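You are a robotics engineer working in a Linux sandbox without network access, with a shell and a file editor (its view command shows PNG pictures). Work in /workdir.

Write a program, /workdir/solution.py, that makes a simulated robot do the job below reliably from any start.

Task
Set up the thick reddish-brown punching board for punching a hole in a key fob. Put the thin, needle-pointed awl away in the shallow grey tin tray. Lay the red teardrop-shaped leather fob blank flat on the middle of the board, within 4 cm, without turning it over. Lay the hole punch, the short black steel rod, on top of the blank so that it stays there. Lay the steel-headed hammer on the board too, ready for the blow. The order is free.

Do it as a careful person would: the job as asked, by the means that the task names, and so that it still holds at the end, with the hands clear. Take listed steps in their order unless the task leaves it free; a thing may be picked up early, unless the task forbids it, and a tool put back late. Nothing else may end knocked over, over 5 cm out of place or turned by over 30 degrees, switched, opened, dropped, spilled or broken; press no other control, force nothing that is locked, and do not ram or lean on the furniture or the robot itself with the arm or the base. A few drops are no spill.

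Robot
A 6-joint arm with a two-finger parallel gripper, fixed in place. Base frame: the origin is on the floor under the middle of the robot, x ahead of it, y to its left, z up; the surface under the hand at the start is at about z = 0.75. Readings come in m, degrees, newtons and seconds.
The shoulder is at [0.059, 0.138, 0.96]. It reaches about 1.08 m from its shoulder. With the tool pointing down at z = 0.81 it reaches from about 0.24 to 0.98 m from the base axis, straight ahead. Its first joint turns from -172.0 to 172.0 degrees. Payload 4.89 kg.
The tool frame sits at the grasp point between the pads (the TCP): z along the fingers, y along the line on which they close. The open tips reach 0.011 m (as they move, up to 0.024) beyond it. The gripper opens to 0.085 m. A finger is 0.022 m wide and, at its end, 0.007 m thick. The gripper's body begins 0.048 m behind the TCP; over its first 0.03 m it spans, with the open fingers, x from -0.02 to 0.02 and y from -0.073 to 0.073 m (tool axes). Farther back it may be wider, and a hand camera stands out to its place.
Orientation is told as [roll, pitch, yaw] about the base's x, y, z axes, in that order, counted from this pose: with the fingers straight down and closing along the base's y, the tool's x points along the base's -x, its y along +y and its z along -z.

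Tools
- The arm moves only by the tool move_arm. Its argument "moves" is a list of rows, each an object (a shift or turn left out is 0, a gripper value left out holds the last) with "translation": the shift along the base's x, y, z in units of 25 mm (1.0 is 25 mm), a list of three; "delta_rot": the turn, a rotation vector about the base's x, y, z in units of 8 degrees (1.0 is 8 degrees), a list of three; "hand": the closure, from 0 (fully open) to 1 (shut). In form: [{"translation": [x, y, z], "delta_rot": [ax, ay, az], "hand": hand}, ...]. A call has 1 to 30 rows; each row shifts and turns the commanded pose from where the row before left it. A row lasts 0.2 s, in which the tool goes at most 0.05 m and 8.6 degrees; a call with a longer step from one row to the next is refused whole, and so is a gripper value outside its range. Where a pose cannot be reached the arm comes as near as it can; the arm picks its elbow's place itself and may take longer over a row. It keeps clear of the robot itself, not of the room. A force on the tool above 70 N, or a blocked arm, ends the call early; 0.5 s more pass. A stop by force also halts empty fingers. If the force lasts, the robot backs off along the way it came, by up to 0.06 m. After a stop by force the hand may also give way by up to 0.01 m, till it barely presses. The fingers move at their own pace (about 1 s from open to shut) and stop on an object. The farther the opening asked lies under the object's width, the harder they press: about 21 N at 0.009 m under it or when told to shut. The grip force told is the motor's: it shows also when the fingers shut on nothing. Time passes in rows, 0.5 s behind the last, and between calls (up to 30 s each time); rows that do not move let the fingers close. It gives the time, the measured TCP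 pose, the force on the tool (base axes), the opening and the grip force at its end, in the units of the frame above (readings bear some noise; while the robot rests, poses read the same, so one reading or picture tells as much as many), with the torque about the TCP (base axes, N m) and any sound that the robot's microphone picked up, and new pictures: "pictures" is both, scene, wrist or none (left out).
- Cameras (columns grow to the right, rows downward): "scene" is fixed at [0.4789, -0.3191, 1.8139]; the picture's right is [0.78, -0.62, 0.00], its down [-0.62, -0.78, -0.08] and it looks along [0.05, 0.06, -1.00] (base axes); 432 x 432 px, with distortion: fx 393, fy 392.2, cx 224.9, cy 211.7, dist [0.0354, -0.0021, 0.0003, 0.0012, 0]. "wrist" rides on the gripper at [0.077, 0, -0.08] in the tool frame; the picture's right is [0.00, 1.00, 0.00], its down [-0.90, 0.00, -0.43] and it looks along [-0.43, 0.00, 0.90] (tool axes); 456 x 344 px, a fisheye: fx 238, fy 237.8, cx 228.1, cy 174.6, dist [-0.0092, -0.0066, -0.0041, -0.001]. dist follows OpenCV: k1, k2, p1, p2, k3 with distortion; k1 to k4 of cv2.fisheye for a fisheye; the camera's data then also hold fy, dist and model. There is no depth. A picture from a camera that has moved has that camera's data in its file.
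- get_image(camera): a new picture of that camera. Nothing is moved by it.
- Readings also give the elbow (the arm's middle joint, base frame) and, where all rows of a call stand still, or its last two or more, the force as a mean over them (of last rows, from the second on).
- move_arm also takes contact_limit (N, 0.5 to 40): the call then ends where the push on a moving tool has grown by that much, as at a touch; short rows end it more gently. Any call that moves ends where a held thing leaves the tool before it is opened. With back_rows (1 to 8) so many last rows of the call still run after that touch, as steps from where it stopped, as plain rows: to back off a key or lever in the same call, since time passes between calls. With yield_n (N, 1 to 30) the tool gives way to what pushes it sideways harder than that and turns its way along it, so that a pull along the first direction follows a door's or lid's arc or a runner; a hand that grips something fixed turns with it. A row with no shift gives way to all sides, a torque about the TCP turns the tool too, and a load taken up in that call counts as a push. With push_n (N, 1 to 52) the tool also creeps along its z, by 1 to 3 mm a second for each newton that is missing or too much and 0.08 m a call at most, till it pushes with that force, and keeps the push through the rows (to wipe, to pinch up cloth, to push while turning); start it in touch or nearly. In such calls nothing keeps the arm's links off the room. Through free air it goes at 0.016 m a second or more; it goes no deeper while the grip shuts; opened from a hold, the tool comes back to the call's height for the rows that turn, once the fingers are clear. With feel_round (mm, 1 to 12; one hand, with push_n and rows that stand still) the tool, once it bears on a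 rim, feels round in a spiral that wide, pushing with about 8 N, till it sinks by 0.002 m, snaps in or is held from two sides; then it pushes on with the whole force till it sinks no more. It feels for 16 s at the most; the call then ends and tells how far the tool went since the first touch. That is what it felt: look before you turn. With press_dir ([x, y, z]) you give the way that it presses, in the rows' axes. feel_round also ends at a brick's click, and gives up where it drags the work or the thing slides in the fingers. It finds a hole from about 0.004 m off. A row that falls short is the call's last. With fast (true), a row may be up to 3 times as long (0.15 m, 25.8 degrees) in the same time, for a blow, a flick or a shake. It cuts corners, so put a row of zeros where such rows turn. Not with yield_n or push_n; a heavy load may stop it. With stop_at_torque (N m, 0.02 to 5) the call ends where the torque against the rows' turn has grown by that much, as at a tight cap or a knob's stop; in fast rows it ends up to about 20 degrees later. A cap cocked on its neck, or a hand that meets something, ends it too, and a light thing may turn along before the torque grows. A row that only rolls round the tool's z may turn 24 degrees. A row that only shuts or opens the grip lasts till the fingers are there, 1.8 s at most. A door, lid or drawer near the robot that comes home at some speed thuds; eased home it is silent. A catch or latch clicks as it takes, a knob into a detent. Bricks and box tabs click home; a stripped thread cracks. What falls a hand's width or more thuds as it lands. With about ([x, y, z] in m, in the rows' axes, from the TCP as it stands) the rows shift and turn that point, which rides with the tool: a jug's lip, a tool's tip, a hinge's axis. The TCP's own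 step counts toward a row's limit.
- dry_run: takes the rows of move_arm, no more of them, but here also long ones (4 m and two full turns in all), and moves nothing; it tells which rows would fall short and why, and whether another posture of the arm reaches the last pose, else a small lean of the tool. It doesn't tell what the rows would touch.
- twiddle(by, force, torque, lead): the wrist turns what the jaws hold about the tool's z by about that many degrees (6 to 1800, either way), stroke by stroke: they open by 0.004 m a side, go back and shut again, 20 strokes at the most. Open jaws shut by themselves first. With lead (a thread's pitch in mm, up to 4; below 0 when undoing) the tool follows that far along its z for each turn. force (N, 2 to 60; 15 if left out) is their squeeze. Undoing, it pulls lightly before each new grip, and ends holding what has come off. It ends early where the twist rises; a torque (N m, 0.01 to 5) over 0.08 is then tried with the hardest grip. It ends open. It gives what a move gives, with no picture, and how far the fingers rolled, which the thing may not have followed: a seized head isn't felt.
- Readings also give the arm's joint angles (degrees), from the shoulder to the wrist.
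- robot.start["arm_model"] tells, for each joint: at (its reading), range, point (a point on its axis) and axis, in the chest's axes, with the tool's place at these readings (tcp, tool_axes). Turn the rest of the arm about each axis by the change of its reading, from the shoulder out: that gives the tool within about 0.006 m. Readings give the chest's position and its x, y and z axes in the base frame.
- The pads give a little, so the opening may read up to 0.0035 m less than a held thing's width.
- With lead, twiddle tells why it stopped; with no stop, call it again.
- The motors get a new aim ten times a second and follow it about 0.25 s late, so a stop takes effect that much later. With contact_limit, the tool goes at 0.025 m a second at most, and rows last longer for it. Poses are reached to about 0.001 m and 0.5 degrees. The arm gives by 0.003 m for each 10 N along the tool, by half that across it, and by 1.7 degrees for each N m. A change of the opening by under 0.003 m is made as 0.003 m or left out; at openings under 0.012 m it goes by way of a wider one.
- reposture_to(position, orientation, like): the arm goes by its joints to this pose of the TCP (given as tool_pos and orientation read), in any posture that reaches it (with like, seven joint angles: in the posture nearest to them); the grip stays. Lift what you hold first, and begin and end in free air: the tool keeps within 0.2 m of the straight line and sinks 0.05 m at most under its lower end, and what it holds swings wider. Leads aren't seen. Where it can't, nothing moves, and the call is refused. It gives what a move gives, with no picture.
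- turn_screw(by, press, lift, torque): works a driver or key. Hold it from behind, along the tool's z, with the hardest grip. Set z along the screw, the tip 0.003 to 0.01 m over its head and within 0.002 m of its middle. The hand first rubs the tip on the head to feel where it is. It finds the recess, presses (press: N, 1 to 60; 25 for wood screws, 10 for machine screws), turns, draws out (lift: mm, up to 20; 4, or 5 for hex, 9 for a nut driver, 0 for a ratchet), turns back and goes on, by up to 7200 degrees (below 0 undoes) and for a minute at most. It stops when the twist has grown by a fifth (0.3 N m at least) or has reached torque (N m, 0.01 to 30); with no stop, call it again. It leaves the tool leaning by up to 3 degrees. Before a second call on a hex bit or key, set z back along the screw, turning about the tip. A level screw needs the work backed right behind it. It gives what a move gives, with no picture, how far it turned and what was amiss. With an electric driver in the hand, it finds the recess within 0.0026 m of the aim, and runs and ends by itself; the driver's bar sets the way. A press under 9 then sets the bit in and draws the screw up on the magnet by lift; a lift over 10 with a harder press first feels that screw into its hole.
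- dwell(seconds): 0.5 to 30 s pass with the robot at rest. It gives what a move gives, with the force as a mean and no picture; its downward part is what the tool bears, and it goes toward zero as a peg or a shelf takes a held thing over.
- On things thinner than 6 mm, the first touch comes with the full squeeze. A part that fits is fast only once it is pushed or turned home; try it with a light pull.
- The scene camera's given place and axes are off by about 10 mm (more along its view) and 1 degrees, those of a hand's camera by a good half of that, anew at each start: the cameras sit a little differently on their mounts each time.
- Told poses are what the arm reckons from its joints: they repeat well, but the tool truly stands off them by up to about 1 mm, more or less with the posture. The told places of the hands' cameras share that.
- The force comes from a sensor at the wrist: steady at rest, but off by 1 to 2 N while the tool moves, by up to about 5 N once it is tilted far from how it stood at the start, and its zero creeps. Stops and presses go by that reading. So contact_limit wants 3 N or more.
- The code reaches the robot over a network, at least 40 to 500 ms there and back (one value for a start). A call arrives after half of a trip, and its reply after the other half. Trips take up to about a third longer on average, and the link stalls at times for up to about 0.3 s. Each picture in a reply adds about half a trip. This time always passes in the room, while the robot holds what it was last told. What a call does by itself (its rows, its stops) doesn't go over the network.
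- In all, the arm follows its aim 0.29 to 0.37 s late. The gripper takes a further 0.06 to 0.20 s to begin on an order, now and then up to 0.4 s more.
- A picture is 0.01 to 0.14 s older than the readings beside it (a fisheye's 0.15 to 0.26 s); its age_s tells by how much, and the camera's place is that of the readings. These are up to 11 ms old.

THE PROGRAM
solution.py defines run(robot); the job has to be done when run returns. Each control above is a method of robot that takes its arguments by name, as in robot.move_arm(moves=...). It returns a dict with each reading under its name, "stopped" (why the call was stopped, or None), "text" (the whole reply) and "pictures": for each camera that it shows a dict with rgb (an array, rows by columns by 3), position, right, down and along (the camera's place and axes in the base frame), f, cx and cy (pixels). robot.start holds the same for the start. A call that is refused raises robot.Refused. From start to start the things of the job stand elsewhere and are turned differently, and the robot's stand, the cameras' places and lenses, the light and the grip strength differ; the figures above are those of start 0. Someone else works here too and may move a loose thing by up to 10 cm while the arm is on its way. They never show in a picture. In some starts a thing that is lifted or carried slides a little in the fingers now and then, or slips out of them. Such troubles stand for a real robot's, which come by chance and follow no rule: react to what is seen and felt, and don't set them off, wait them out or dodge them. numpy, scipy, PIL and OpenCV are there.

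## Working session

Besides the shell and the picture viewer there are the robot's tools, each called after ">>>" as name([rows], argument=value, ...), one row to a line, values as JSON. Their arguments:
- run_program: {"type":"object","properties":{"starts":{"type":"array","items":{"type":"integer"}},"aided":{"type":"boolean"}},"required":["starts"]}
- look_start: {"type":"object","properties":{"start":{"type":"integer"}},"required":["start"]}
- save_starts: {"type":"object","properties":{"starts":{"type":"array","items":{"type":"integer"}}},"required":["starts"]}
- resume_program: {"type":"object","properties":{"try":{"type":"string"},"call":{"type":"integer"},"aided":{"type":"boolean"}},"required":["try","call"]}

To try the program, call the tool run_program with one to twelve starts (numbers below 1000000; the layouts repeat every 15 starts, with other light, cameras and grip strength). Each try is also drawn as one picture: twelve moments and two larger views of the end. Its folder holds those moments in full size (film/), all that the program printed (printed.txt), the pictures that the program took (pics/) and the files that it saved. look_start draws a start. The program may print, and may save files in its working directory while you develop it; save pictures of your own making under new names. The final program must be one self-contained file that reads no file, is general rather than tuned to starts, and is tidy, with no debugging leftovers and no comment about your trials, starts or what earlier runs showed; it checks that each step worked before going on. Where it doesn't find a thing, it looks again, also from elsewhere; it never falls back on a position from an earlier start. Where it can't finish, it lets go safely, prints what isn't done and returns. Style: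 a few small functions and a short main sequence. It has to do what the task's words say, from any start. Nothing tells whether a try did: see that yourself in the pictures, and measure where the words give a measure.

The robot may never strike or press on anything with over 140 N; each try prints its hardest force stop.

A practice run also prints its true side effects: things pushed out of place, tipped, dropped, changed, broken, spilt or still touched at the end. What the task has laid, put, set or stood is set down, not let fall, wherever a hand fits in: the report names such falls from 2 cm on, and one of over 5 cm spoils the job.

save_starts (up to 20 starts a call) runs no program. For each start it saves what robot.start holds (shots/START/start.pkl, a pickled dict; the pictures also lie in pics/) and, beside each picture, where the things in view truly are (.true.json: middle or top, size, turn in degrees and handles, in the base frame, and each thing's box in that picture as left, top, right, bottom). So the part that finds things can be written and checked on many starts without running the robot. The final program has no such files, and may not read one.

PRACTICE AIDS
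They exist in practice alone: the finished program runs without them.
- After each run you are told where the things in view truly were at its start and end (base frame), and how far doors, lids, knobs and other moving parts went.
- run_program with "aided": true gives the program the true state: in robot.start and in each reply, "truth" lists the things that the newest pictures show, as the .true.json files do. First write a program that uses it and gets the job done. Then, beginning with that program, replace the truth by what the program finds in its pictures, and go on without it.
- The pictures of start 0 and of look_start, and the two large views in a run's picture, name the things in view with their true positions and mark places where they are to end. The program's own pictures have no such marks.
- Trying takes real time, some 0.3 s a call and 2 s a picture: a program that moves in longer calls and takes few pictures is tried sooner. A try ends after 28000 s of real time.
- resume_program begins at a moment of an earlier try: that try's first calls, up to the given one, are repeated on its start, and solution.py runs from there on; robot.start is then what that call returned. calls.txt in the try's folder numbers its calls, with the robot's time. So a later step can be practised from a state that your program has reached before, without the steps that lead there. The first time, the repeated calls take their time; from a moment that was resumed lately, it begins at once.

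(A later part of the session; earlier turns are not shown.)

View /workdir/dev/v.png

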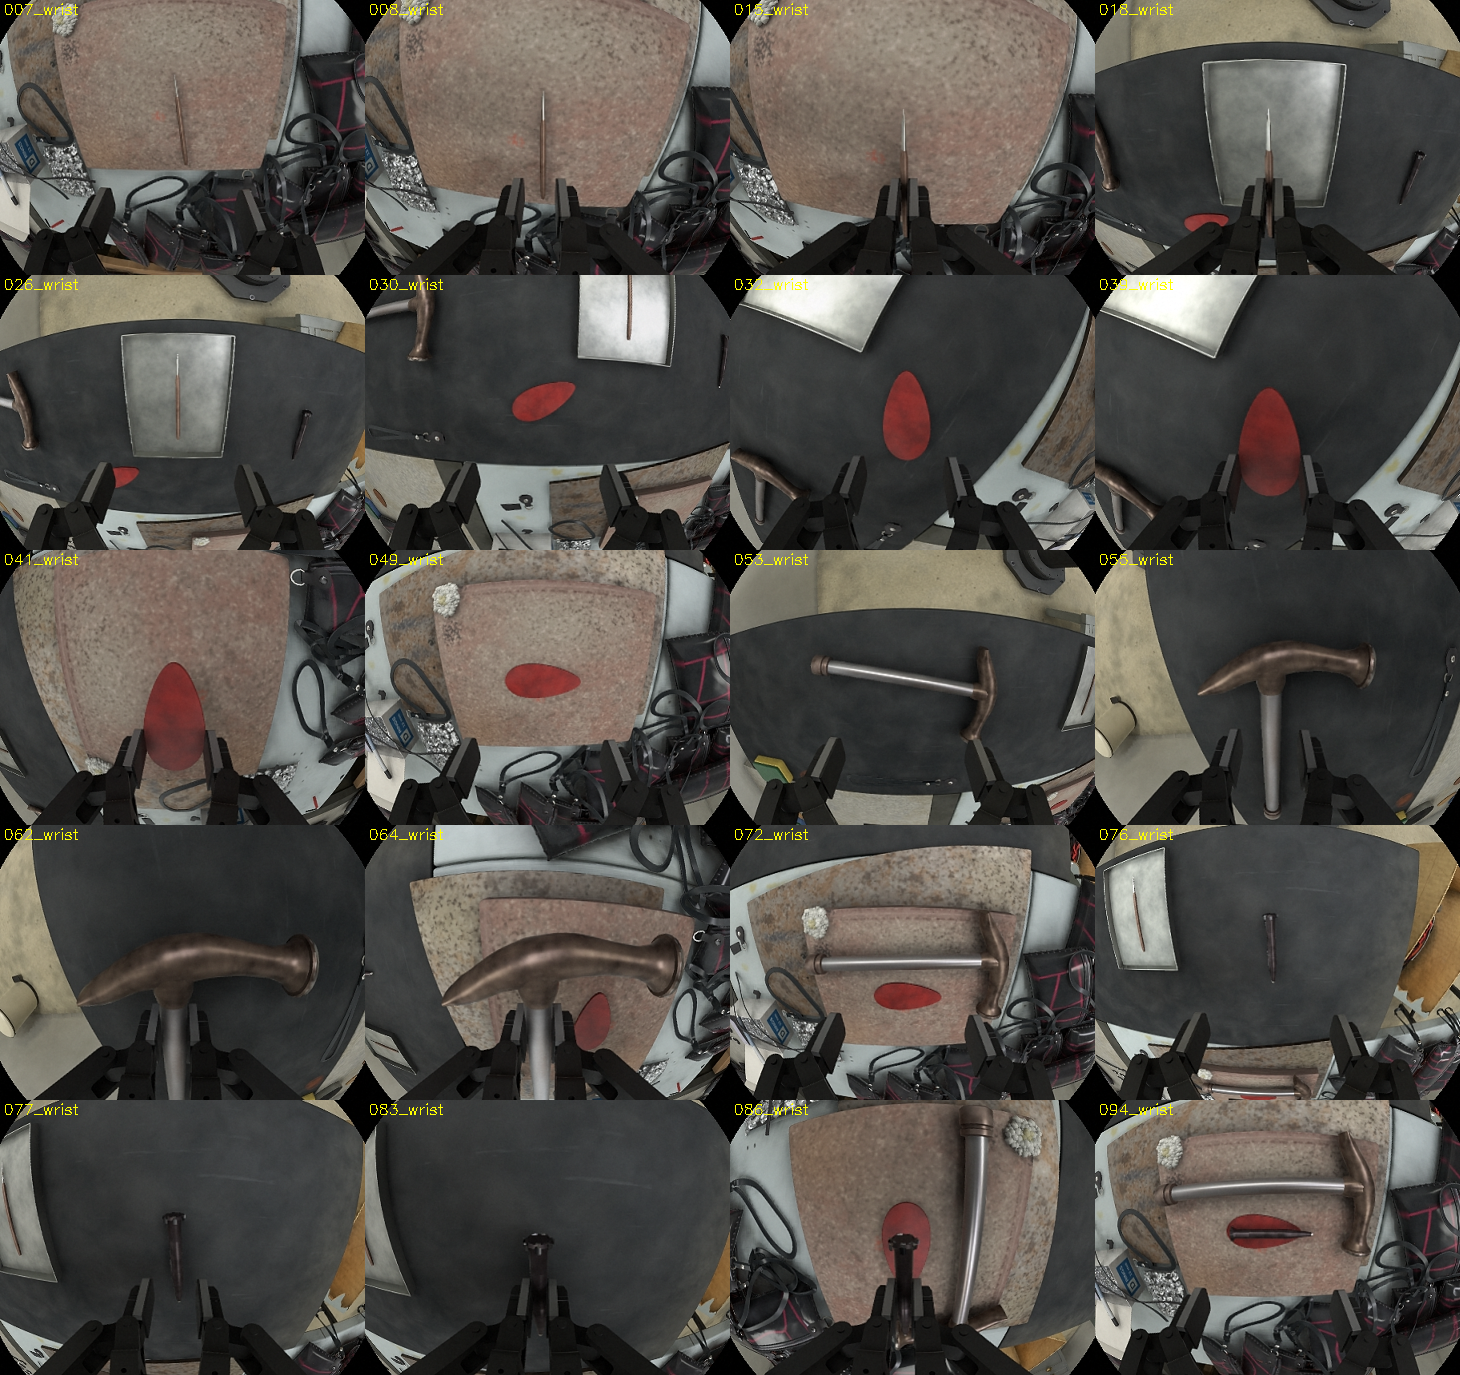

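>>> run_program(starts=[0,1,3,4,5,6,7,8], aided=true)

```text
start 0: the program ran to its end; ended at 141 s after 73 calls; force stops 0; side effects: none; picture: runs/004_start0/film.png
truly, at the start (base frame, m): scratch awl middle [0.91, -0.169, 0.778], turned -83.0 degrees; tin tray top [0.57, -0.422, 0.75], turned 6.0 degrees; key fob blank middle [0.604, -0.142, 0.752], turned 95.0 degrees; punching board middle [0.874, -0.189, 0.767], turned -90.0 degrees; hole punch middle [0.503, -0.152, 0.756], turned -90.0 degrees; cobbler hammer middle [0.403, -0.597, 0.765], turned -90.0 degrees; strap end middle [0.677, 0.143, 0.801], turned to -2.0 degrees (shut -70.0, open 70.0); zip slider middle [0.716, 0.159, 0.833], slid to 0.0 (shut 0.0, open 0.119); strap end middle [0.684, 0.295, 0.82], turned to -2.5 degrees (shut -70.0, open 70.0); wrist strap middle [0.672, 0.143, 0.737]; pouch mouth middle [0.777, 0.107, 0.807], turned to -0.0 degrees (shut 0.0, open 26.0); zip slider middle [0.794, 0.072, 0.818], slid to 0.0 (shut 0.0, open 0.122); leather pouch middle [0.771, 0.112, 0.791], turned -7.0 degrees; wrist strap middle [0.68, 0.295, 0.757]; pouch mouth middle [0.802, 0.269, 0.844], turned to -0.0 degrees (shut 0.0, open 26.0); leather pouch middle [0.796, 0.267, 0.825], turned -1.0 degrees
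truly, at the end (base frame, m): scratch awl middle [0.57, -0.422, 0.754], turned -174.0 degrees; tin tray top [0.57, -0.422, 0.75], turned 6.0 degrees; key fob blank middle [0.879, -0.189, 0.777], turned 91.0 degrees; punching board middle [0.874, -0.189, 0.767], turned -90.0 degrees; hole punch middle [0.879, -0.18, 0.785], turned -2.0 degrees; cobbler hammer middle [0.831, -0.187, 0.791], turned -88.0 degrees; steel plate middle [0.808, -0.24, 0.754], turned -90.0 degrees; wax lump middle [0.775, -0.301, 0.78], turned -90.0 degrees; wrist strap middle [1.057, -0.149, 0.765]; strap end middle [1.086, -0.172, 0.797], turned to -1.6 degrees (shut -70.0, open 70.0); pouch mouth middle [1.072, -0.076, 0.811], turned to -0.0 degrees (shut 0.0, open 26.0); wrist strap middle [1.065, -0.228, 0.758]; wrist strap middle [1.028, -0.021, 0.793]; wrist strap middle [1.079, -0.139, 0.764]; pouch with a bare ring middle [1.071, -0.077, 0.795], turned 12.0 degrees; wrist strap middle [0.936, 0.033, 0.779]
truly, parts that move: strap end turns from -70 (shut) to 70 (open) degrees: -2 at the start, -2 to -2 on the way, -2 at the end; zip slider slides from 0 (shut) to 119 (open) mm: 0 at the start, 0 to 0 on the way, 0 at the end; strap end turns from -70 (shut) to 70 (open) degrees: -2.5 at the start, -2.5 to -2.5 on the way, -2.5 at the end; pouch mouth turns from 0 (shut) to 26 (open) degrees: -0 at the start, -0 to -0 on the way, -0 at the end; zip slider slides from 0 (shut) to 122 (open) mm: 0 at the start, 0 to 0 on the way, 0 at the end; pouch mouth turns from 0 (shut) to 26 (open) degrees: -0 at the start, -0 to -0 on the way, -0 at the end; strap end turns from -70 (shut) to 70 (open) degrees: -1.5 at the start, -2 to 0 on the way, -1.6 at the end; pouch mouth turns from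 0 (shut) to 26 (open) degrees: -0 at the start, -0 to -0 on the way, -0 at the end
-0.1, 0.1] F [-0.4, 0.9, -0.5] T [-0.12, -0.05, -0.01] w 0.0112 20.6  {}
truth {'name': 'hole punch', 'centre': [0.503, -0.152, 0.776], 'size': [0.017, 0.015, 0.095], 'yaw': -93.0, 'tilt': 88, 'foot_top_z': [0.764, 0.789]}
119.4 go [ 0.498 -0.152  0.85 ] 0 -> [0.4985, -0.1522, 0.8505] [0.0, 0.0, 0.1] F [-0.3, 0.4, -0.9] T [-0.05, -0.04, -0.02] w 0.0112 20.7  {}
123.7 go [ 0.8789 -0.184   0.85  ] 91 -> [0.8781, -0.184, 0.8499] [0.0, 0.0, 90.8] F [-1.1, 0.5, 0.1] T [-0.06, -0.15, -0.02] w 0.0108 20.5  {}
truth {'name': 'hole punch', 'centre': [0.878, -0.179, 0.831], 'size': [0.017, 0.015, 0.095], 'yaw': -2.0, 'tilt': 88, 'foot_top_z': [0.819, 0.843]}
124.9 go [ 0.8789 -0.184   0.816 ] 91 -> [0.8799, -0.1844, 0.8154] [0.0, 0.0, 90.8] F [-0.3, 0.5, 0.0] T [-0.05, -0.03, 0.01] w 0.0108 20.5  {}
127.5 go [ 0.8789 -0.184   0.798 ] 91 -> [0.8791, -0.1848, 0.8034] [0.0, 0.1, 90.8] F [0.2, 0.2, 0.6] T [-0.03, 0.01, 0.0] w 0.0108 20.8 stopped in row 9: the force on the tool changed by as much as was asked; the commanded pos {}
128.8 grip 0.024 -> [0.8791, -0.1848, 0.8035] [0.0, 0.1, 90.8] F [-0.2, 0.5, 0.6] T [-0.07, -0.02, -0.01] w 0.024 0.1  {}
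130.3 go [ 0.8789 -0.184   0.87  ] 91 -> [0.8797, -0.1837, 0.8698] [-0.1, 0.1, 90.8] F [-0.5, 0.2, 0.1] T [-0.03, -0.09, -0.02] w 0.024 0.1  {}
132.0 grip 0.085 -> [0.8796, -0.1837, 0.8697] [0.0, 0.1, 90.8] F [-0.7, 0.3, 0.3] T [-0.03, -0.12, 0.0] w 0.0851 0.1  {}
135.9 go [ 0.8788 -0.179   0.9   ] 0 -> [0.8779, -0.1799, 0.9005] [-0.2, 0.0, 0.2] F [-0.1, 0.7, 0.1] T [-0.1, -0.03, 0.0] w 0.0851 0.1  {}
truth {'name': 'hole punch', 'centre': [0.879, -0.18, 0.785], 'size': [0.017, 0.015, 0.095], 'yaw': -2.0, 'tilt': 88, 'foot_top_z': [0.773, 0.797]} goal [ 0.87882548 -0.17900152] 91.0
140.6 go [ 0.8779 -0.1799  0.9004] 0 -> [0.8778, -0.1799, 0.9003] [0.2, -0.3, -0.3] F [-0.3, 0.6, -0.1] T [-0.08, -0.04, 0.0] w 0.0851 0.0  {}
{'name': 'scratch awl', 'centre': [0.57, -0.422, 0.754], 'size': [0.006, 0.005, 0.119], 'yaw': -174.0, 'tilt': 90, 'foot_top_z': [0.751, 0.756]}
{'name': 'key fob blank', 'centre': [0.879, -0.189, 0.777], 'size': [0.09, 0.044, 0.004], 'yaw': 91.0, 'tilt': 0, 'foot_top_z': [0.776, 0.779]}
{'name': 'cobbler hammer', 'centre': [0.831, -0.187, 0.791], 'size': [0.251, 0.137, 0.038], 'yaw': -88.0, 'tilt': 2, 'foot_top_z': [0.767, 0.814], 'handles': [[0.822, -0.209, 0.79]]}
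{'name': 'hole punch', 'centre': [0.879, -0.18, 0.785], 'size': [0.017, 0.015, 0.095], 'yaw': -2.0, 'tilt': 88, 'foot_top_z': [0.773, 0.797]}

start 1: the program ran to its end; ended at 151 s after 73 calls; force stops 0; side effects: none; picture: runs/004_start1/film.png
truly, at the start (base frame, m): scratch awl middle [0.91, -0.118, 0.778], turned -83.0 degrees; tin tray top [0.56, -0.43, 0.75], turned -90.0 degrees; key fob blank middle [0.424, -0.263, 0.752], turned -97.0 degrees; punching board middle [0.874, -0.139, 0.767], turned -90.0 degrees; hole punch middle [0.503, -0.102, 0.756], turned -90.0 degrees; cobbler hammer middle [0.403, -0.547, 0.765], turned -90.0 degrees; tin tray middle [0.56, -0.43, 0.757], turned -90.0 degrees; wax lump middle [0.775, -0.251, 0.78], turned -90.0 degrees; wrist strap tab middle [0.65, -0.593, 0.753], turned -90.0 degrees
truly, at the end (base frame, m): scratch awl middle [0.56, -0.43, 0.754], turned -90.0 degrees; tin tray top [0.56, -0.43, 0.75], turned -90.0 degrees; key fob blank middle [0.879, -0.139, 0.777], turned -91.0 degrees; punching board middle [0.874, -0.139, 0.767], turned -90.0 degrees; hole punch middle [0.879, -0.149, 0.785], turned 176.0 degrees; cobbler hammer middle [0.831, -0.139, 0.791], turned -88.0 degrees; steel plate middle [0.808, -0.19, 0.754], turned -90.0 degrees; wax lump middle [0.775, -0.251, 0.78], turned -90.0 degrees; wrist strap middle [1.057, -0.099, 0.765]; strap end middle [1.086, -0.121, 0.797], turned to -1.6 degrees (shut -70.0, open 70.0); wrist strap middle [1.065, -0.177, 0.758]; wrist strap middle [0.907, -0.339, 0.76]; pouch mouth middle [1.072, -0.026, 0.811], turned to -0.0 degrees (shut 0.0, open 26.0); wrist strap middle [1.079, -0.089, 0.764]; wrist strap middle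 [1.028, 0.029, 0.794]; strap end middle [1.102, -0.219, 0.793], turned to -1.0 degrees (shut -70.0, open 70.0)
truly, parts that move: strap end turns from -70 (shut) to 70 (open) degrees: -1.5 at the start, -2 to 0 on the way, -1.6 at the end; pouch mouth turns from 0 (shut) to 26 (open) degrees: -0 at the start, -0 to -0 on the way, -0 at the end; zip slider slides from 0 (shut) to 109 (open) mm: -0 at the start, -0 to -0 on the way, -0 at the end; pouch mouth turns from 0 (shut) to 26 (open) degrees: -0 at the start, -0 to -0 on the way, -0 at the end; pouch mouth turns from 0 (shut) to 26 (open) degrees: -0 at the start, -0 to -0 on the way, -0 at the end; zip slider slides from 0 (shut) to 122 (open) mm: 0 at the start, 0 to 0 on the way, 0 at the end; zip slider slides from 0 (shut) to 119 (open) mm: 0 at the start, 0 to 0 on the way, 0 at the end; strap end turns from -70 (shut) to 70 (open) degrees: -1.6 at the start, -1.6 to -1.6 on the way, -1.6 at the end
 F [0.1, -0.4, -1.3] T [0.06, 0.02, -0.02] w 0.0112 34.0  {}
truth {'name': 'hole punch', 'centre': [0.503, -0.102, 0.777], 'size': [0.017, 0.015, 0.095], 'yaw': -92.0, 'tilt': 89, 'foot_top_z': [0.765, 0.789]}
128.3 go [ 0.498 -0.102  0.85 ] 0 -> [0.4985, -0.1026, 0.8504] [0.0, -0.2, 0.1] F [-0.2, -1.0, -1.4] T [0.14, 0.0, 0.0] w 0.0112 33.3  {}
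132.9 go [ 0.8789 -0.144   0.85  ] -91 -> [0.8789, -0.1434, 0.8498] [0.1, 0.0, -91.1] F [-0.4, -0.5, -0.7] T [0.06, -0.04, -0.01] w 0.0109 33.4  {}
truth {'name': 'hole punch', 'centre': [0.879, -0.148, 0.832], 'size': [0.017, 0.015, 0.095], 'yaw': 177.0, 'tilt': 89, 'foot_top_z': [0.82, 0.844]}
134.2 go [ 0.8789 -0.144   0.816 ] -91 -> [0.8795, -0.1442, 0.8162] [0.1, 0.0, -91.0] F [-0.6, -0.1, -0.4] T [0.02, -0.08, -0.01] w 0.0109 34.0  {}
136.8 go [ 0.8789 -0.144   0.798 ] -91 -> [0.8787, -0.1447, 0.8032] [-0.3, 0.4, -91.0] F [0.1, -0.5, 0.7] T [0.1, 0.03, 0.01] w 0.0109 33.8 stopped in row 9: the force on the tool changed by as much as was asked; the commanded pos {}
138.3 grip 0.024 -> [0.8787, -0.1447, 0.8033] [-0.3, 0.4, -91.0] F [0.1, -0.6, 0.2] T [0.09, 0.04, 0.01] w 0.0237 0.0  {}
139.9 go [ 0.8789 -0.144   0.87  ] -91 -> [0.879, -0.1436, 0.8702] [0.1, 0.0, -91.0] F [0.2, -0.9, 0.1] T [0.13, 0.05, 0.01] w 0.0237 0.0  {}
141.8 grip 0.085 -> [0.879, -0.1436, 0.8701] [0.1, 0.0, -91.0] F [0.2, -0.5, -0.1] T [0.07, 0.06, 0.0] w 0.0853 0.0  {}
145.8 go [ 0.8788 -0.149   0.9   ] 0 -> [0.8791, -0.1487, 0.8996] [0.1, -0.3, -0.1] F [0.1, -0.3, -0.5] T [0.05, 0.03, -0.01] w 0.0853 0.1  {}
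truth {'name': 'hole punch', 'centre': [0.879, -0.149, 0.785], 'size': [0.017, 0.015, 0.095], 'yaw': 176.0, 'tilt': 88, 'foot_top_z': [0.773, 0.797]} goal [ 0.87882548 -0.14899848] -91.0
150.6 go [ 0.8792 -0.1487  0.8995] 0 -> [0.8786, -0.1492, 0.8996] [-0.2, 0.1, -0.2] F [-0.4, -0.7, -0.1] T [0.1, -0.04, -0.01] w 0.0853 0.1  {}
{'name': 'scratch awl', 'centre': [0.56, -0.43, 0.754], 'size': [0.006, 0.005, 0.119], 'yaw': -90.0, 'tilt': 90, 'foot_top_z': [0.751, 0.756]}
{'name': 'key fob blank', 'centre': [0.879, -0.139, 0.777], 'size': [0.09, 0.044, 0.004], 'yaw': -91.0, 'tilt': 0, 'foot_top_z': [0.776, 0.779]}
{'name': 'cobbler hammer', 'centre': [0.831, -0.139, 0.791], 'size': [0.251, 0.137, 0.038], 'yaw': -88.0, 'tilt': 2, 'foot_top_z': [0.767, 0.814], 'handles': [[0.822, -0.16, 0.79]]}
{'name': 'hole punch', 'centre': [0.879, -0.149, 0.785], 'size': [0.017, 0.015, 0.095], 'yaw': 176.0, 'tilt': 88, 'foot_top_z': [0.773, 0.797]}

start 3: the program ran to its end; ended at 164 s after 73 calls; force stops 0; side effects: none; picture: runs/004_start3/film.png
truly, at the start (base frame, m): scratch awl middle [0.91, -0.168, 0.778], turned -83.0 degrees; tin tray top [0.562, -0.511, 0.75], turned 172.0 degrees; key fob blank middle [0.499, -0.303, 0.752], turned -132.0 degrees; punching board middle [0.874, -0.189, 0.767], turned -90.0 degrees; hole punch middle [0.503, -0.152, 0.756], turned -90.0 degrees; cobbler hammer middle [0.403, -0.597, 0.765], turned -90.0 degrees; tin tray middle [0.562, -0.511, 0.757], turned 172.0 degrees; wrist strap tab middle [0.65, -0.643, 0.753], turned -90.0 degrees; wax lump middle [0.775, -0.301, 0.78], turned -90.0 degrees; strap end middle [0.65, -0.676, 0.752], turned to 0.0 degrees (shut -70.0, open 70.0); ring tab middle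 [0.794, -0.49, 0.753], turned 10.0 degrees
truly, at the end (base frame, m): scratch awl middle [0.565, -0.51, 0.754], turned 171.0 degrees; tin tray top [0.562, -0.511, 0.75], turned 172.0 degrees; key fob blank middle [0.553, -0.281, 0.752], turned -159.0 degrees; punching board middle [0.874, -0.189, 0.767], turned -90.0 degrees; hole punch middle [0.543, -0.287, 0.76], turned 108.0 degrees; cobbler hammer middle [0.831, -0.189, 0.791], turned -88.0 degrees; wax lump middle [0.775, -0.301, 0.78], turned -90.0 degrees; tin tray middle [0.562, -0.511, 0.757], turned 172.0 degrees; steel plate middle [0.808, -0.24, 0.754], turned -90.0 degrees; ring tab middle [0.794, -0.49, 0.753], turned 10.0 degrees; leather blank middle [0.813, -0.524, 0.751], turned -90.0 degrees; wrist strap tab middle [0.65, -0.643, 0.753], turned -90.0 degrees; wrist strap middle [0.907, -0.389, 0.76]; strap end middle [0.65, -0.676, 0.752], turned to 0.0 degrees (shut -70.0, open 70.0); strap end middle [0.946, -0.414, 0.76], turned -90.0 degrees
truly, parts that move: strap end turns from -70 (shut) to 70 (open) degrees: 0 at the start, -2 to 0 on the way, -2 at the end; pouch mouth turns from 0 (shut) to 26 (open) degrees: -0 at the start, -0 to -0 on the way, -0 at the end; strap end turns from -70 (shut) to 70 (open) degrees: -1.5 at the start, -1.6 to -1.5 on the way, -1.6 at the end; strap end turns from -70 (shut) to 70 (open) degrees: -1 at the start, -1 to -1 on the way, -1 at the end; pouch mouth turns from 0 (shut) to 26 (open) degrees: -0 at the start, -0 to -0 on the way, -0 at the end; zip slider slides from 0 (shut) to 109 (open) mm: -0 at the start, -0 to -0 on the way, -0 at the end; pouch mouth turns from 0 (shut) to 26 (open) degrees: -0 at the start, -0 to -0 on the way, -0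 at the end; zip slider slides from 0 (shut) to 122 (open) mm: 0 at the start, 0 to 0 on the way, 0 at the end
498  -0.152   0.7948] 0 -> [0.498, -0.1521, 0.7953] [-0.2, 0.0, -0.2] F [0.5, -0.2, -1.5] T [0.02, 0.07, -0.01] w 0.0108 44.2  {}
truth {'name': 'hole punch', 'centre': [0.503, -0.152, 0.777], 'size': [0.017, 0.015, 0.095], 'yaw': -94.0, 'tilt': 88, 'foot_top_z': [0.765, 0.789]}
136.0 go [ 0.498 -0.152  0.85 ] 0 -> [0.4978, -0.1519, 0.8498] [-0.2, 0.0, -0.2] F [0.0, 0.0, -1.0] T [0.0, -0.02, -0.01] w 0.0108 43.4  {}
142.4 go [ 0.5483 -0.2828  0.85  ] -159 -> [0.5478, -0.2823, 0.8498] [0.3, -0.1, -158.4] F [0.4, 0.1, -0.9] T [0.0, 0.07, -0.02] w 0.0108 43.4  {}
truth {'name': 'hole punch', 'centre': [0.544, -0.284, 0.831], 'size': [0.017, 0.015, 0.095], 'yaw': 111.0, 'tilt': 90, 'foot_top_z': [0.82, 0.842]}
143.9 go [ 0.5483 -0.2828  0.816 ] -158 -> [0.5483, -0.2825, 0.8157] [-0.2, 0.0, -158.9] F [0.5, -0.2, -0.9] T [0.02, 0.06, -0.02] w 0.0108 44.2  {}
146.7 go [ 0.5483 -0.2828  0.798 ] -159 -> [0.5482, -0.2827, 0.7976] [-0.2, 0.0, -158.9] F [-0.1, -0.1, -1.1] T [0.01, -0.03, -0.01] w 0.0108 43.5  {}
148.2 grip 0.024 -> [0.5482, -0.2826, 0.7983] [0.3, -0.1, -158.9] F [-0.1, 0.0, -0.7] T [0.0, 0.0, -0.01] w 0.0244 0.1  {}
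150.0 go [ 0.5483 -0.2828  0.87  ] -159 -> [0.5481, -0.2824, 0.8698] [-0.1, 0.5, -158.9] F [0.3, 0.1, -0.3] T [0.01, 0.01, -0.04] w 0.0244 0.1  {}
152.0 grip 0.085 -> [0.5482, -0.2825, 0.8698] [-0.1, 0.5, -158.9] F [0.0, -0.1, -0.5] T [0.02, -0.04, -0.04] w 0.0852 0.2  {}
158.4 go [ 0.5437 -0.2846  0.9   ] 0 -> [0.5432, -0.2851, 0.8997] [-0.1, -0.2, 0.3] F [-0.1, -0.2, -0.9] T [0.03, -0.03, -0.04] w 0.0852 0.1  {}
truth {'name': 'hole punch', 'centre': [0.543, -0.287, 0.76], 'size': [0.017, 0.015, 0.095], 'yaw': 108.0, 'tilt': 88, 'foot_top_z': [0.747, 0.772]} goal [ 0.5436642  -0.28458368] -159.0
163.6 go [ 0.5432 -0.2851  0.8997] 0 -> [0.5432, -0.2851, 0.8997] [-0.1, -0.2, 0.3] F [0.1, -0.2, -1.1] T [0.03, 0.0, -0.03] w 0.0852 0.0  {}
{'name': 'scratch awl', 'centre': [0.565, -0.51, 0.754], 'size': [0.006, 0.005, 0.119], 'yaw': 171.0, 'tilt': 90, 'foot_top_z': [0.75, 0.757]}
{'name': 'key fob blank', 'centre': [0.553, -0.281, 0.752], 'size': [0.09, 0.044, 0.004], 'yaw': -159.0, 'tilt': 0, 'foot_top_z': [0.75, 0.753]}
{'name': 'cobbler hammer', 'centre': [0.831, -0.189, 0.791], 'size': [0.251, 0.137, 0.038], 'yaw': -88.0, 'tilt': 2, 'foot_top_z': [0.767, 0.814], 'handles': [[0.822, -0.211, 0.79]]}
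{'name': 'hole punch', 'centre': [0.543, -0.287, 0.76], 'size': [0.017, 0.015, 0.095], 'yaw': 108.0, 'tilt': 88, 'foot_top_z': [0.747, 0.772]}

start 4: the program ran to its end; ended at 136 s after 73 calls; force stops 0; side effects: scratch awl was let fall 3 cm into its place; picture: runs/004_start4/film.png
truly, at the start (base frame, m): scratch awl middle [0.91, -0.118, 0.778], turned -83.0 degrees; tin tray top [0.56, -0.43, 0.75], turned -90.0 degrees; key fob blank middle [0.428, -0.246, 0.752], turned -89.0 degrees; punching board middle [0.874, -0.139, 0.767], turned -90.0 degrees; hole punch middle [0.503, -0.102, 0.756], turned -90.0 degrees; cobbler hammer middle [0.403, -0.547, 0.765], turned -90.0 degrees; tin tray middle [0.56, -0.43, 0.757], turned -90.0 degrees; wax lump middle [0.775, -0.251, 0.78], turned -90.0 degrees; wrist strap tab middle [0.65, -0.593, 0.753], turned -90.0 degrees; ring tab middle [0.794, -0.44, 0.753], turned 10.0 degrees; strap end middle [0.65, -0.626, 0.752], turned to 0.0 degrees (shut -70.0, open 70.0); leather blank middle [0.813, -0.474, 0.751], turned -90.0 degrees
truly, at the end (base frame, m): scratch awl middle [0.909, -0.111, 0.778], turned 94.0 degrees; tin tray top [0.56, -0.428, 0.75], turned -90.0 degrees; key fob blank middle [0.468, -0.281, 0.752], turned -89.0 degrees; punching board middle [0.874, -0.139, 0.767], turned -90.0 degrees; hole punch middle [0.473, -0.292, 0.76], turned 178.0 degrees; cobbler hammer middle [0.404, -0.549, 0.765], turned -90.0 degrees; tin tray middle [0.56, -0.428, 0.757], turned -90.0 degrees; wax lump middle [0.775, -0.251, 0.78], turned -90.0 degrees; wrist strap tab middle [0.65, -0.593, 0.753], turned -90.0 degrees; ring tab middle [0.794, -0.44, 0.753], turned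 10.0 degrees; steel plate middle [0.808, -0.19, 0.754], turned -90.0 degrees; strap end middle [0.65, -0.626, 0.752], turned to 0.0 degrees (shut -70.0, open 70.0); leather blank middle [0.813, -0.474, 0.751], turned -90.0 degrees
truly, parts that move: strap end turns from -70 (shut) to 70 (open) degrees: 0 at the start, -2.1 to 0 on the way, 0 at the end; pouch mouth turns from 0 (shut) to 26 (open) degrees: -0 at the start, -0 to -0 on the way, -0 at the end; zip slider slides from 0 (shut) to 109 (open) mm: -0 at the start, -0 to -0 on the way, -0 at the end; pouch mouth turns from 0 (shut) to 26 (open) degrees: -0 at the start, -0 to -0 on the way, -0 at the end; pouch mouth turns from 0 (shut) to 26 (open) degrees: -0 at the start, -0 to -0 on the way, -0 at the end; zip slider slides from 0 (shut) to 122 (open) mm: 0 at the start, 0 to 0 on the way, 0 at the end; zip slider slides from 0 (shut) to 119 (open) mm: 0 at the start, 0 to 0 on the way, 0 at the end
 0.0108 25.9  {}
114.1 go [ 0.498 -0.102  0.795] 0 -> [0.4983, -0.102, 0.7953] [0.2, 0.0, 0.0] F [0.2, -0.3, -1.0] T [0.05, 0.04, -0.02] w 0.0108 26.1  {}
truth {'name': 'hole punch', 'centre': [0.503, -0.102, 0.777], 'size': [0.017, 0.015, 0.095], 'yaw': -93.0, 'tilt': 89, 'foot_top_z': [0.765, 0.789]}
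115.4 go [ 0.498 -0.102  0.85 ] 0 -> [0.4974, -0.1028, 0.8497] [-0.2, -0.3, 0.0] F [0.0, -0.1, -0.4] T [0.0, 0.01, 0.0] w 0.0108 25.8  {}
119.2 go [ 0.4681 -0.286   0.85  ] -89 -> [0.468, -0.2866, 0.8493] [0.1, 0.2, -89.2] F [0.3, -0.2, -0.7] T [0.02, 0.06, 0.0] w 0.0108 25.7  {}
truth {'name': 'hole punch', 'centre': [0.468, -0.291, 0.831], 'size': [0.017, 0.015, 0.095], 'yaw': 178.0, 'tilt': 88, 'foot_top_z': [0.819, 0.843]}
120.3 go [ 0.4681 -0.286   0.816 ] -89 -> [0.4682, -0.2853, 0.8168] [0.1, 0.1, -89.1] F [-0.2, -0.5, -0.3] T [0.06, -0.02, 0.01] w 0.0108 25.7  {}
123.0 go [ 0.4681 -0.286   0.798 ] -89 -> [0.4681, -0.2862, 0.7973] [-0.3, -0.2, -89.1] F [-0.1, 0.3, -0.4] T [-0.04, 0.0, 0.01] w 0.0108 25.8  {}
124.2 grip 0.024 -> [0.4681, -0.2862, 0.7973] [-0.3, -0.2, -89.1] F [-0.1, 0.6, 0.5] T [-0.09, 0.0, 0.02] w 0.0237 0.1  {}
125.7 go [ 0.4681 -0.286   0.87  ] -89 -> [0.4684, -0.2862, 0.8707] [0.3, 0.0, -89.2] F [-0.6, -0.6, -0.1] T [0.07, -0.09, 0.0] w 0.0237 0.0  {}
127.4 grip 0.085 -> [0.4684, -0.2863, 0.8705] [0.3, 0.0, -89.2] F [-0.2, 0.0, -0.1] T [-0.01, -0.02, 0.0] w 0.0852 0.0  {}
131.2 go [ 0.4682 -0.291   0.9   ] 0 -> [0.4679, -0.2901, 0.8999] [-0.3, -0.1, -0.1] F [0.3, -0.4, -0.4] T [0.04, 0.03, 0.0] w 0.0852 0.1  {}
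truth {'name': 'hole punch', 'centre': [0.473, -0.292, 0.76], 'size': [0.017, 0.015, 0.095], 'yaw': 178.0, 'tilt': 88, 'foot_top_z': [0.747, 0.772]} goal [ 0.46817452 -0.29099848] -89.0
135.7 go [ 0.4679 -0.2901  0.8999] 0 -> [0.4681, -0.2903, 0.9] [0.1, 0.2, -0.1] F [0.0, 0.3, -0.1] T [-0.05, 0.01, 0.0] w 0.0852 0.1  {}
{'name': 'scratch awl', 'centre': [0.909, -0.111, 0.778], 'size': [0.006, 0.005, 0.119], 'yaw': 94.0, 'tilt': 90, 'foot_top_z': [0.774, 0.782]}
{'name': 'key fob blank', 'centre': [0.468, -0.281, 0.752], 'size': [0.09, 0.044, 0.004], 'yaw': -89.0, 'tilt': 0, 'foot_top_z': [0.75, 0.753]}
{'name': 'cobbler hammer', 'centre': [0.404, -0.549, 0.765], 'size': [0.251, 0.137, 0.038], 'yaw': -90.0, 'tilt': 2, 'foot_top_z': [0.742, 0.788], 'handles': [[0.394, -0.57, 0.764]]}
{'name': 'hole punch', 'centre': [0.473, -0.292, 0.76], 'size': [0.017, 0.015, 0.095], 'yaw': 178.0, 'tilt': 88, 'foot_top_z': [0.747, 0.772]}

start 5: the program ran to its end; ended at 139 s after 73 calls; force stops 0; side effects: none; picture: runs/004_start5/film.png
truly, at the start (base frame, m): scratch awl middle [0.91, -0.118, 0.778], turned -83.0 degrees; tin tray top [0.56, -0.43, 0.75], turned -90.0 degrees; key fob blank middle [0.489, -0.228, 0.752], turned -105.0 degrees; punching board middle [0.874, -0.139, 0.767], turned -90.0 degrees; hole punch middle [0.503, -0.102, 0.756], turned -90.0 degrees; cobbler hammer middle [0.403, -0.547, 0.765], turned -90.0 degrees; tin tray middle [0.56, -0.43, 0.757], turned -90.0 degrees; wrist strap tab middle [0.65, -0.593, 0.753], turned -90.0 degrees; strap end middle [0.65, -0.626, 0.752], turned to 0.0 degrees (shut -70.0, open 70.0)
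truly, at the end (base frame, m): scratch awl middle [0.56, -0.43, 0.754], turned -90.0 degrees; tin tray top [0.56, -0.43, 0.75], turned -90.0 degrees; key fob blank middle [0.879, -0.139, 0.778], turned -90.0 degrees; punching board middle [0.874, -0.139, 0.767], turned -90.0 degrees; hole punch middle [0.879, -0.149, 0.785], turned 177.0 degrees; cobbler hammer middle [0.831, -0.139, 0.791], turned -88.0 degrees; steel plate middle [0.808, -0.19, 0.754], turned -90.0 degrees; wax lump middle [0.775, -0.251, 0.78], turned -90.0 degrees; wrist strap middle [1.057, -0.099, 0.765]; strap end middle [1.086, -0.121, 0.797], turned to -1.6 degrees (shut -70.0, open 70.0); wrist strap middle [1.065, -0.177, 0.758]; wrist strap middle [0.907, -0.339, 0.76]; pouch mouth middle [1.072, -0.026, 0.811], turned to -0.0 degrees (shut 0.0, open 26.0); wrist strap middle [1.079, -0.089, 0.764]; wrist strap middle [1.028, 0.029, 0.793]; strap end middle [1.102, -0.219, 0.793], turned to -1.0 degrees (shut -70.0, open 70.0)
truly, parts that move: strap end turns from -70 (shut) to 70 (open) degrees: 0 at the start, -2 to 0 on the way, -1.6 at the end; pouch mouth turns from 0 (shut) to 26 (open) degrees: -0 at the start, -0 to -0 on the way, -0 at the end; zip slider slides from 0 (shut) to 109 (open) mm: -0 at the start, -0 to -0 on the way, -0 at the end; zip slider slides from 0 (shut) to 122 (open) mm: 0 at the start, 0 to 0 on the way, 0 at the end; pouch mouth turns from 0 (shut) to 26 (open) degrees: -0 at the start, -0 to -0 on the way, -0 at the end; pouch mouth turns from 0 (shut) to 26 (open) degrees: -0 at the start, -0 to -0 on the way, -0 at the end; zip slider slides from 0 (shut) to 119 (open) mm: 0 at the start, 0 to 0 on the way, 0 at the end; strap end turns from -70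 (shut) to 70 (open) degrees: -1.6 at the start, -1.6 to -1.6 on the way, -1.6 at the end
[-0.3, 0.0, 0.2] F [0.9, -0.3, -1.5] T [0.03, 0.14, -0.02] w 0.0109 42.1  {}
truth {'name': 'hole punch', 'centre': [0.503, -0.102, 0.777], 'size': [0.017, 0.015, 0.095], 'yaw': -93.0, 'tilt': 88, 'foot_top_z': [0.765, 0.789]}
117.9 go [ 0.498 -0.102  0.85 ] 0 -> [0.4976, -0.1026, 0.8507] [0.1, 0.2, 0.2] F [0.2, 0.3, -1.0] T [-0.04, 0.03, -0.01] w 0.0109 41.6  {}
122.2 go [ 0.879 -0.144  0.85 ] -90 -> [0.879, -0.1438, 0.8499] [0.1, -0.1, -90.0] F [-0.5, -0.2, -1.0] T [0.01, -0.06, 0.01] w 0.0109 41.7  {}
truth {'name': 'hole punch', 'centre': [0.879, -0.149, 0.831], 'size': [0.017, 0.015, 0.095], 'yaw': 177.0, 'tilt': 89, 'foot_top_z': [0.819, 0.843]}
123.3 go [ 0.879 -0.144  0.816] -90 -> [0.8789, -0.1442, 0.8159] [0.1, -0.1, -90.0] F [-0.7, -0.1, -0.3] T [0.01, -0.09, 0.02] w 0.0109 41.4  {}
125.7 go [ 0.879 -0.144  0.798] -90 -> [0.8788, -0.144, 0.8038] [0.1, -0.1, -90.0] F [-0.2, -0.4, 1.4] T [0.08, 0.04, 0.03] w 0.0109 42.0 stopped in row 9: the force on the tool changed by as much as was asked; the commanded pos {}
126.9 grip 0.024 -> [0.8787, -0.1439, 0.8038] [0.1, -0.1, -90.0] F [-0.1, -0.2, -0.1] T [0.02, -0.01, 0.01] w 0.0236 0.0  {}
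128.4 go [ 0.879 -0.144  0.87 ] -90 -> [0.8793, -0.1446, 0.8702] [-0.3, 0.0, -90.4] F [0.5, 0.3, -0.5] T [-0.05, 0.07, -0.01] w 0.0236 0.1  {}
130.1 grip 0.085 -> [0.8793, -0.1446, 0.8701] [-0.3, 0.0, -90.4] F [0.6, 0.0, -0.1] T [-0.01, 0.08, -0.01] w 0.0853 0.1  {}
133.9 go [ 0.879 -0.149  0.9  ] 0 -> [0.8795, -0.1483, 0.8997] [0.2, 0.0, 0.0] F [0.3, 0.1, -0.2] T [-0.03, 0.04, 0.0] w 0.0853 0.0  {}
truth {'name': 'hole punch', 'centre': [0.879, -0.149, 0.785], 'size': [0.017, 0.015, 0.095], 'yaw': 177.0, 'tilt': 88, 'foot_top_z': [0.773, 0.798]} goal [ 0.879 -0.149] -90.0
138.4 go [ 0.8795 -0.1483  0.8997] 0 -> [0.8795, -0.1485, 0.8995] [-0.3, -0.2, 0.5] F [-0.1, -0.2, -0.7] T [0.02, -0.02, 0.01] w 0.0853 0.0  {}
{'name': 'scratch awl', 'centre': [0.56, -0.43, 0.754], 'size': [0.006, 0.005, 0.119], 'yaw': -90.0, 'tilt': 90, 'foot_top_z': [0.751, 0.756]}
{'name': 'key fob blank', 'centre': [0.879, -0.139, 0.778], 'size': [0.09, 0.044, 0.004], 'yaw': -90.0, 'tilt': 0, 'foot_top_z': [0.776, 0.779]}
{'name': 'cobbler hammer', 'centre': [0.831, -0.139, 0.791], 'size': [0.251, 0.137, 0.038], 'yaw': -88.0, 'tilt': 2, 'foot_top_z': [0.767, 0.814], 'handles': [[0.822, -0.16, 0.79]]}
{'name': 'hole punch', 'centre': [0.879, -0.149, 0.785], 'size': [0.017, 0.015, 0.095], 'yaw': 177.0, 'tilt': 88, 'foot_top_z': [0.773, 0.798]}

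start 6: the program ran to its end; ended at 159 s after 73 calls; force stops 0; side effects: none; picture: runs/004_start6/film.png
truly, at the start (base frame, m): scratch awl middle [0.91, -0.218, 0.778], turned -83.0 degrees; tin tray top [0.56, -0.53, 0.75], turned -90.0 degrees; key fob blank middle [0.384, -0.337, 0.752], turned 79.0 degrees; punching board middle [0.874, -0.239, 0.767], turned -90.0 degrees; hole punch middle [0.503, -0.202, 0.756], turned -90.0 degrees; cobbler hammer middle [0.403, -0.647, 0.765], turned -90.0 degrees; strap end middle [0.677, 0.093, 0.801], turned to -2.0 degrees (shut -70.0, open 70.0); zip slider middle [0.716, 0.109, 0.833], slid to 0.0 (shut 0.0, open 0.119); wrist strap middle [0.672, 0.093, 0.737]; pouch mouth middle [0.777, 0.057, 0.807], turned to -0.0 degrees (shut 0.0, open 26.0); zip slider middle [0.794, 0.022, 0.818], slid to 0.0 (shut 0.0, open 0.122); leather pouch middle [0.771, 0.062, 0.791], turned -7.0 degrees; strap end middle [0.684, 0.245, 0.82], turned to -2.5 degrees (shut -70.0, open 70.0); wrist strap middle [0.68, 0.245, 0.757]; zip slider middle [0.725, 0.272, 0.842], slid to 0.0 (shut 0.0, open 0.139); wrist strap middle [0.852, 0.063, 0.814]
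truly, at the end (base frame, m): scratch awl middle [0.857, -0.146, 0.778], turned -78.0 degrees; tin tray top [0.56, -0.528, 0.75], turned -90.0 degrees; key fob blank middle [0.879, -0.24, 0.777], turned 89.0 degrees; punching board middle [0.874, -0.239, 0.767], turned -90.0 degrees; hole punch middle [0.879, -0.23, 0.785], turned -4.0 degrees; cobbler hammer middle [0.831, -0.238, 0.792], turned -88.0 degrees; steel plate middle [0.808, -0.29, 0.754], turned -90.0 degrees; wax lump middle [0.775, -0.351, 0.78], turned -90.0 degrees; wrist strap middle [1.057, -0.199, 0.765]; strap end middle [1.086, -0.221, 0.797], turned to -1.6 degrees (shut -70.0, open 70.0); pouch mouth middle [1.072, -0.126, 0.811], turned to -0.0 degrees (shut 0.0, open 26.0); wrist strap middle [1.065, -0.277, 0.758]; wrist strap middle [1.028, -0.071, 0.794]; wrist strap middle [1.079, -0.189, 0.764]; pouch with a bare ring middle [1.071, -0.127, 0.795], turned 12.0 degrees; wrist strap middle [0.936, -0.017, 0.779]
truly, parts that move: strap end turns from -70 (shut) to 70 (open) degrees: -2 at the start, -2 to -2 on the way, -2 at the end; zip slider slides from 0 (shut) to 119 (open) mm: 0 at the start, 0 to 0 on the way, 0 at the end; pouch mouth turns from 0 (shut) to 26 (open) degrees: -0 at the start, -0 to -0 on the way, -0 at the end; zip slider slides from 0 (shut) to 122 (open) mm: 0 at the start, 0 to 0 on the way, 0 at the end; strap end turns from -70 (shut) to 70 (open) degrees: -2.5 at the start, -2.5 to -2.5 on the way, -2.5 at the end; zip slider slides from 0 (shut) to 139 (open) mm: 0 at the start, 0 to 0 on the way, 0 at the end; strap end turns from -70 (shut) to 70 (open) degrees: -1.5 at the start, -2 to 0 on the way, -1.6 at the end; zip slider slides from 0 (shut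) to 109 (open) mm: -0 at the start, -0 to -0 on the way, -0 at the end
] F [-0.5, 0.2, -0.7] T [-0.02, -0.07, -0.01] w 0.0106 25.0  {}
truth {'name': 'hole punch', 'centre': [0.503, -0.201, 0.776], 'size': [0.017, 0.015, 0.095], 'yaw': -94.0, 'tilt': 88, 'foot_top_z': [0.764, 0.789]}
135.6 go [ 0.498 -0.202  0.85 ] 0 -> [0.4978, -0.2026, 0.8497] [-0.2, 0.2, 0.0] F [-0.2, 0.2, -0.7] T [-0.01, -0.05, -0.03] w 0.0106 24.6  {}
140.1 go [ 0.8791 -0.235   0.85  ] 89 -> [0.8785, -0.2345, 0.8501] [-0.1, -0.3, 89.3] F [-0.9, 0.2, -0.9] T [-0.04, -0.13, -0.02] w 0.0106 24.7  {}
truth {'name': 'hole punch', 'centre': [0.879, -0.229, 0.831], 'size': [0.017, 0.015, 0.095], 'yaw': -4.0, 'tilt': 88, 'foot_top_z': [0.819, 0.843]}
141.6 go [ 0.8791 -0.235   0.816 ] 89 -> [0.8788, -0.2352, 0.8158] [-0.1, -0.3, 89.2] F [-0.6, -0.1, -0.6] T [0.02, -0.08, 0.0] w 0.0106 24.9  {}
144.1 go [ 0.8791 -0.235   0.798 ] 89 -> [0.8791, -0.235, 0.8037] [0.1, 0.2, 89.2] F [-0.4, -0.1, 0.7] T [0.0, -0.11, 0.0] w 0.0106 24.7 stopped in row 8: the force on the tool changed by as much as was asked; the commanded pos {}
145.6 grip 0.024 -> [0.8791, -0.235, 0.8038] [0.1, 0.2, 89.3] F [-0.4, 0.0, 0.3] T [0.01, -0.09, 0.0] w 0.0236 0.1  {}
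147.3 go [ 0.8791 -0.235   0.87  ] 89 -> [0.8789, -0.2349, 0.8704] [0.0, 0.2, 88.8] F [-0.1, 0.0, -0.4] T [0.01, -0.02, -0.01] w 0.0236 0.0  {}
149.3 grip 0.085 -> [0.8789, -0.2349, 0.8703] [0.1, 0.2, 88.8] F [-0.1, -0.1, -0.5] T [0.01, -0.03, -0.02] w 0.0851 0.2  {}
153.4 go [ 0.8792 -0.23    0.9   ] 0 -> [0.879, -0.2306, 0.8993] [-0.1, -0.1, 0.2] F [-0.4, 0.0, -0.8] T [-0.01, -0.05, -0.02] w 0.0851 0.0  {}
truth {'name': 'hole punch', 'centre': [0.879, -0.23, 0.785], 'size': [0.017, 0.015, 0.095], 'yaw': -4.0, 'tilt': 88, 'foot_top_z': [0.773, 0.797]} goal [ 0.87917452 -0.23000152] 89.0
158.5 go [ 0.879  -0.2306  0.8993] 0 -> [0.879, -0.2306, 0.8993] [-0.1, -0.1, 0.2] F [-0.2, 0.0, -0.7] T [0.0, -0.03, -0.01] w 0.0851 0.1  {}
{'name': 'scratch awl', 'centre': [0.857, -0.146, 0.778], 'size': [0.006, 0.005, 0.119], 'yaw': -78.0, 'tilt': 90, 'foot_top_z': [0.776, 0.781]}
{'name': 'key fob blank', 'centre': [0.879, -0.24, 0.777], 'size': [0.09, 0.044, 0.004], 'yaw': 89.0, 'tilt': 0, 'foot_top_z': [0.776, 0.779]}
{'name': 'cobbler hammer', 'centre': [0.831, -0.238, 0.792], 'size': [0.251, 0.137, 0.038], 'yaw': -88.0, 'tilt': 3, 'foot_top_z': [0.767, 0.817], 'handles': [[0.822, -0.26, 0.791]]}
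{'name': 'hole punch', 'centre': [0.879, -0.23, 0.785], 'size': [0.017, 0.015, 0.095], 'yaw': -4.0, 'tilt': 88, 'foot_top_z': [0.773, 0.797]}

start 7: the program ran to its end; ended at 160 s after 73 calls; force stops 0; side effects: none; picture: runs/004_start7/film.png
truly, at the start (base frame, m): scratch awl middle [0.91, -0.218, 0.778], turned -83.0 degrees; tin tray top [0.56, -0.53, 0.75], turned -90.0 degrees; key fob blank middle [0.436, -0.387, 0.752], turned -52.0 degrees; punching board middle [0.874, -0.239, 0.767], turned -90.0 degrees; hole punch middle [0.503, -0.202, 0.756], turned -90.0 degrees; cobbler hammer middle [0.403, -0.647, 0.765], turned -90.0 degrees; tin tray middle [0.56, -0.53, 0.757], turned -90.0 degrees; strap end middle [0.677, 0.093, 0.801], turned to -2.0 degrees (shut -70.0, open 70.0); wax lump middle [0.775, -0.351, 0.78], turned -90.0 degrees
truly, at the end (base frame, m): scratch awl middle [0.561, -0.53, 0.754], turned -90.0 degrees; tin tray top [0.56, -0.53, 0.75], turned -90.0 degrees; key fob blank middle [0.879, -0.239, 0.777], turned -90.0 degrees; punching board middle [0.874, -0.239, 0.767], turned -90.0 degrees; hole punch middle [0.88, -0.249, 0.785], turned 177.0 degrees; cobbler hammer middle [0.831, -0.239, 0.791], turned -88.0 degrees; steel plate middle [0.808, -0.29, 0.754], turned -90.0 degrees; wax lump middle [0.775, -0.351, 0.78], turned -90.0 degrees; wrist strap middle [1.057, -0.199, 0.765]; strap end middle [1.086, -0.221, 0.797], turned to -1.6 degrees (shut -70.0, open 70.0); wrist strap middle [1.065, -0.277, 0.758]; wrist strap middle [0.907, -0.439, 0.76]; pouch mouth middle [1.072, -0.126, 0.811], turned to -0.0 degrees (shut 0.0, open 26.0); wrist strap middle [1.079, -0.189, 0.764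]; wrist strap middle [1.028, -0.071, 0.793]; strap end middle [1.102, -0.319, 0.793], turned to -1.0 degrees (shut -70.0, open 70.0)
truly, parts that move: strap end turns from -70 (shut) to 70 (open) degrees: -2 at the start, -2 to 0 on the way, -1.6 at the end; pouch mouth turns from 0 (shut) to 26 (open) degrees: -0 at the start, -0 to -0 on the way, -0 at the end; zip slider slides from 0 (shut) to 109 (open) mm: -0 at the start, -0 to -0 on the way, -0 at the end; zip slider slides from 0 (shut) to 122 (open) mm: 0 at the start, 0 to 0 on the way, 0 at the end; pouch mouth turns from 0 (shut) to 26 (open) degrees: -0 at the start, -0 to -0 on the way, -0 at the end; pouch mouth turns from 0 (shut) to 26 (open) degrees: -0 at the start, -0 to -0 on the way, -0 at the end; zip slider slides from 0 (shut) to 119 (open) mm: 0 at the start, 0 to 0 on the way, 0 at the end; strap end turns from -70 (shut) to 70 (open) degrees: -1.6 at the start, -1.6 to -1.6 on the way, -1.6 at the end
[-0.1, 0.1, 0.5] F [0.2, 0.5, -1.0] T [-0.08, 0.05, -0.01] w 0.0108 41.6  {}
truth {'name': 'hole punch', 'centre': [0.502, -0.202, 0.776], 'size': [0.017, 0.015, 0.095], 'yaw': -95.0, 'tilt': 88, 'foot_top_z': [0.764, 0.789]}
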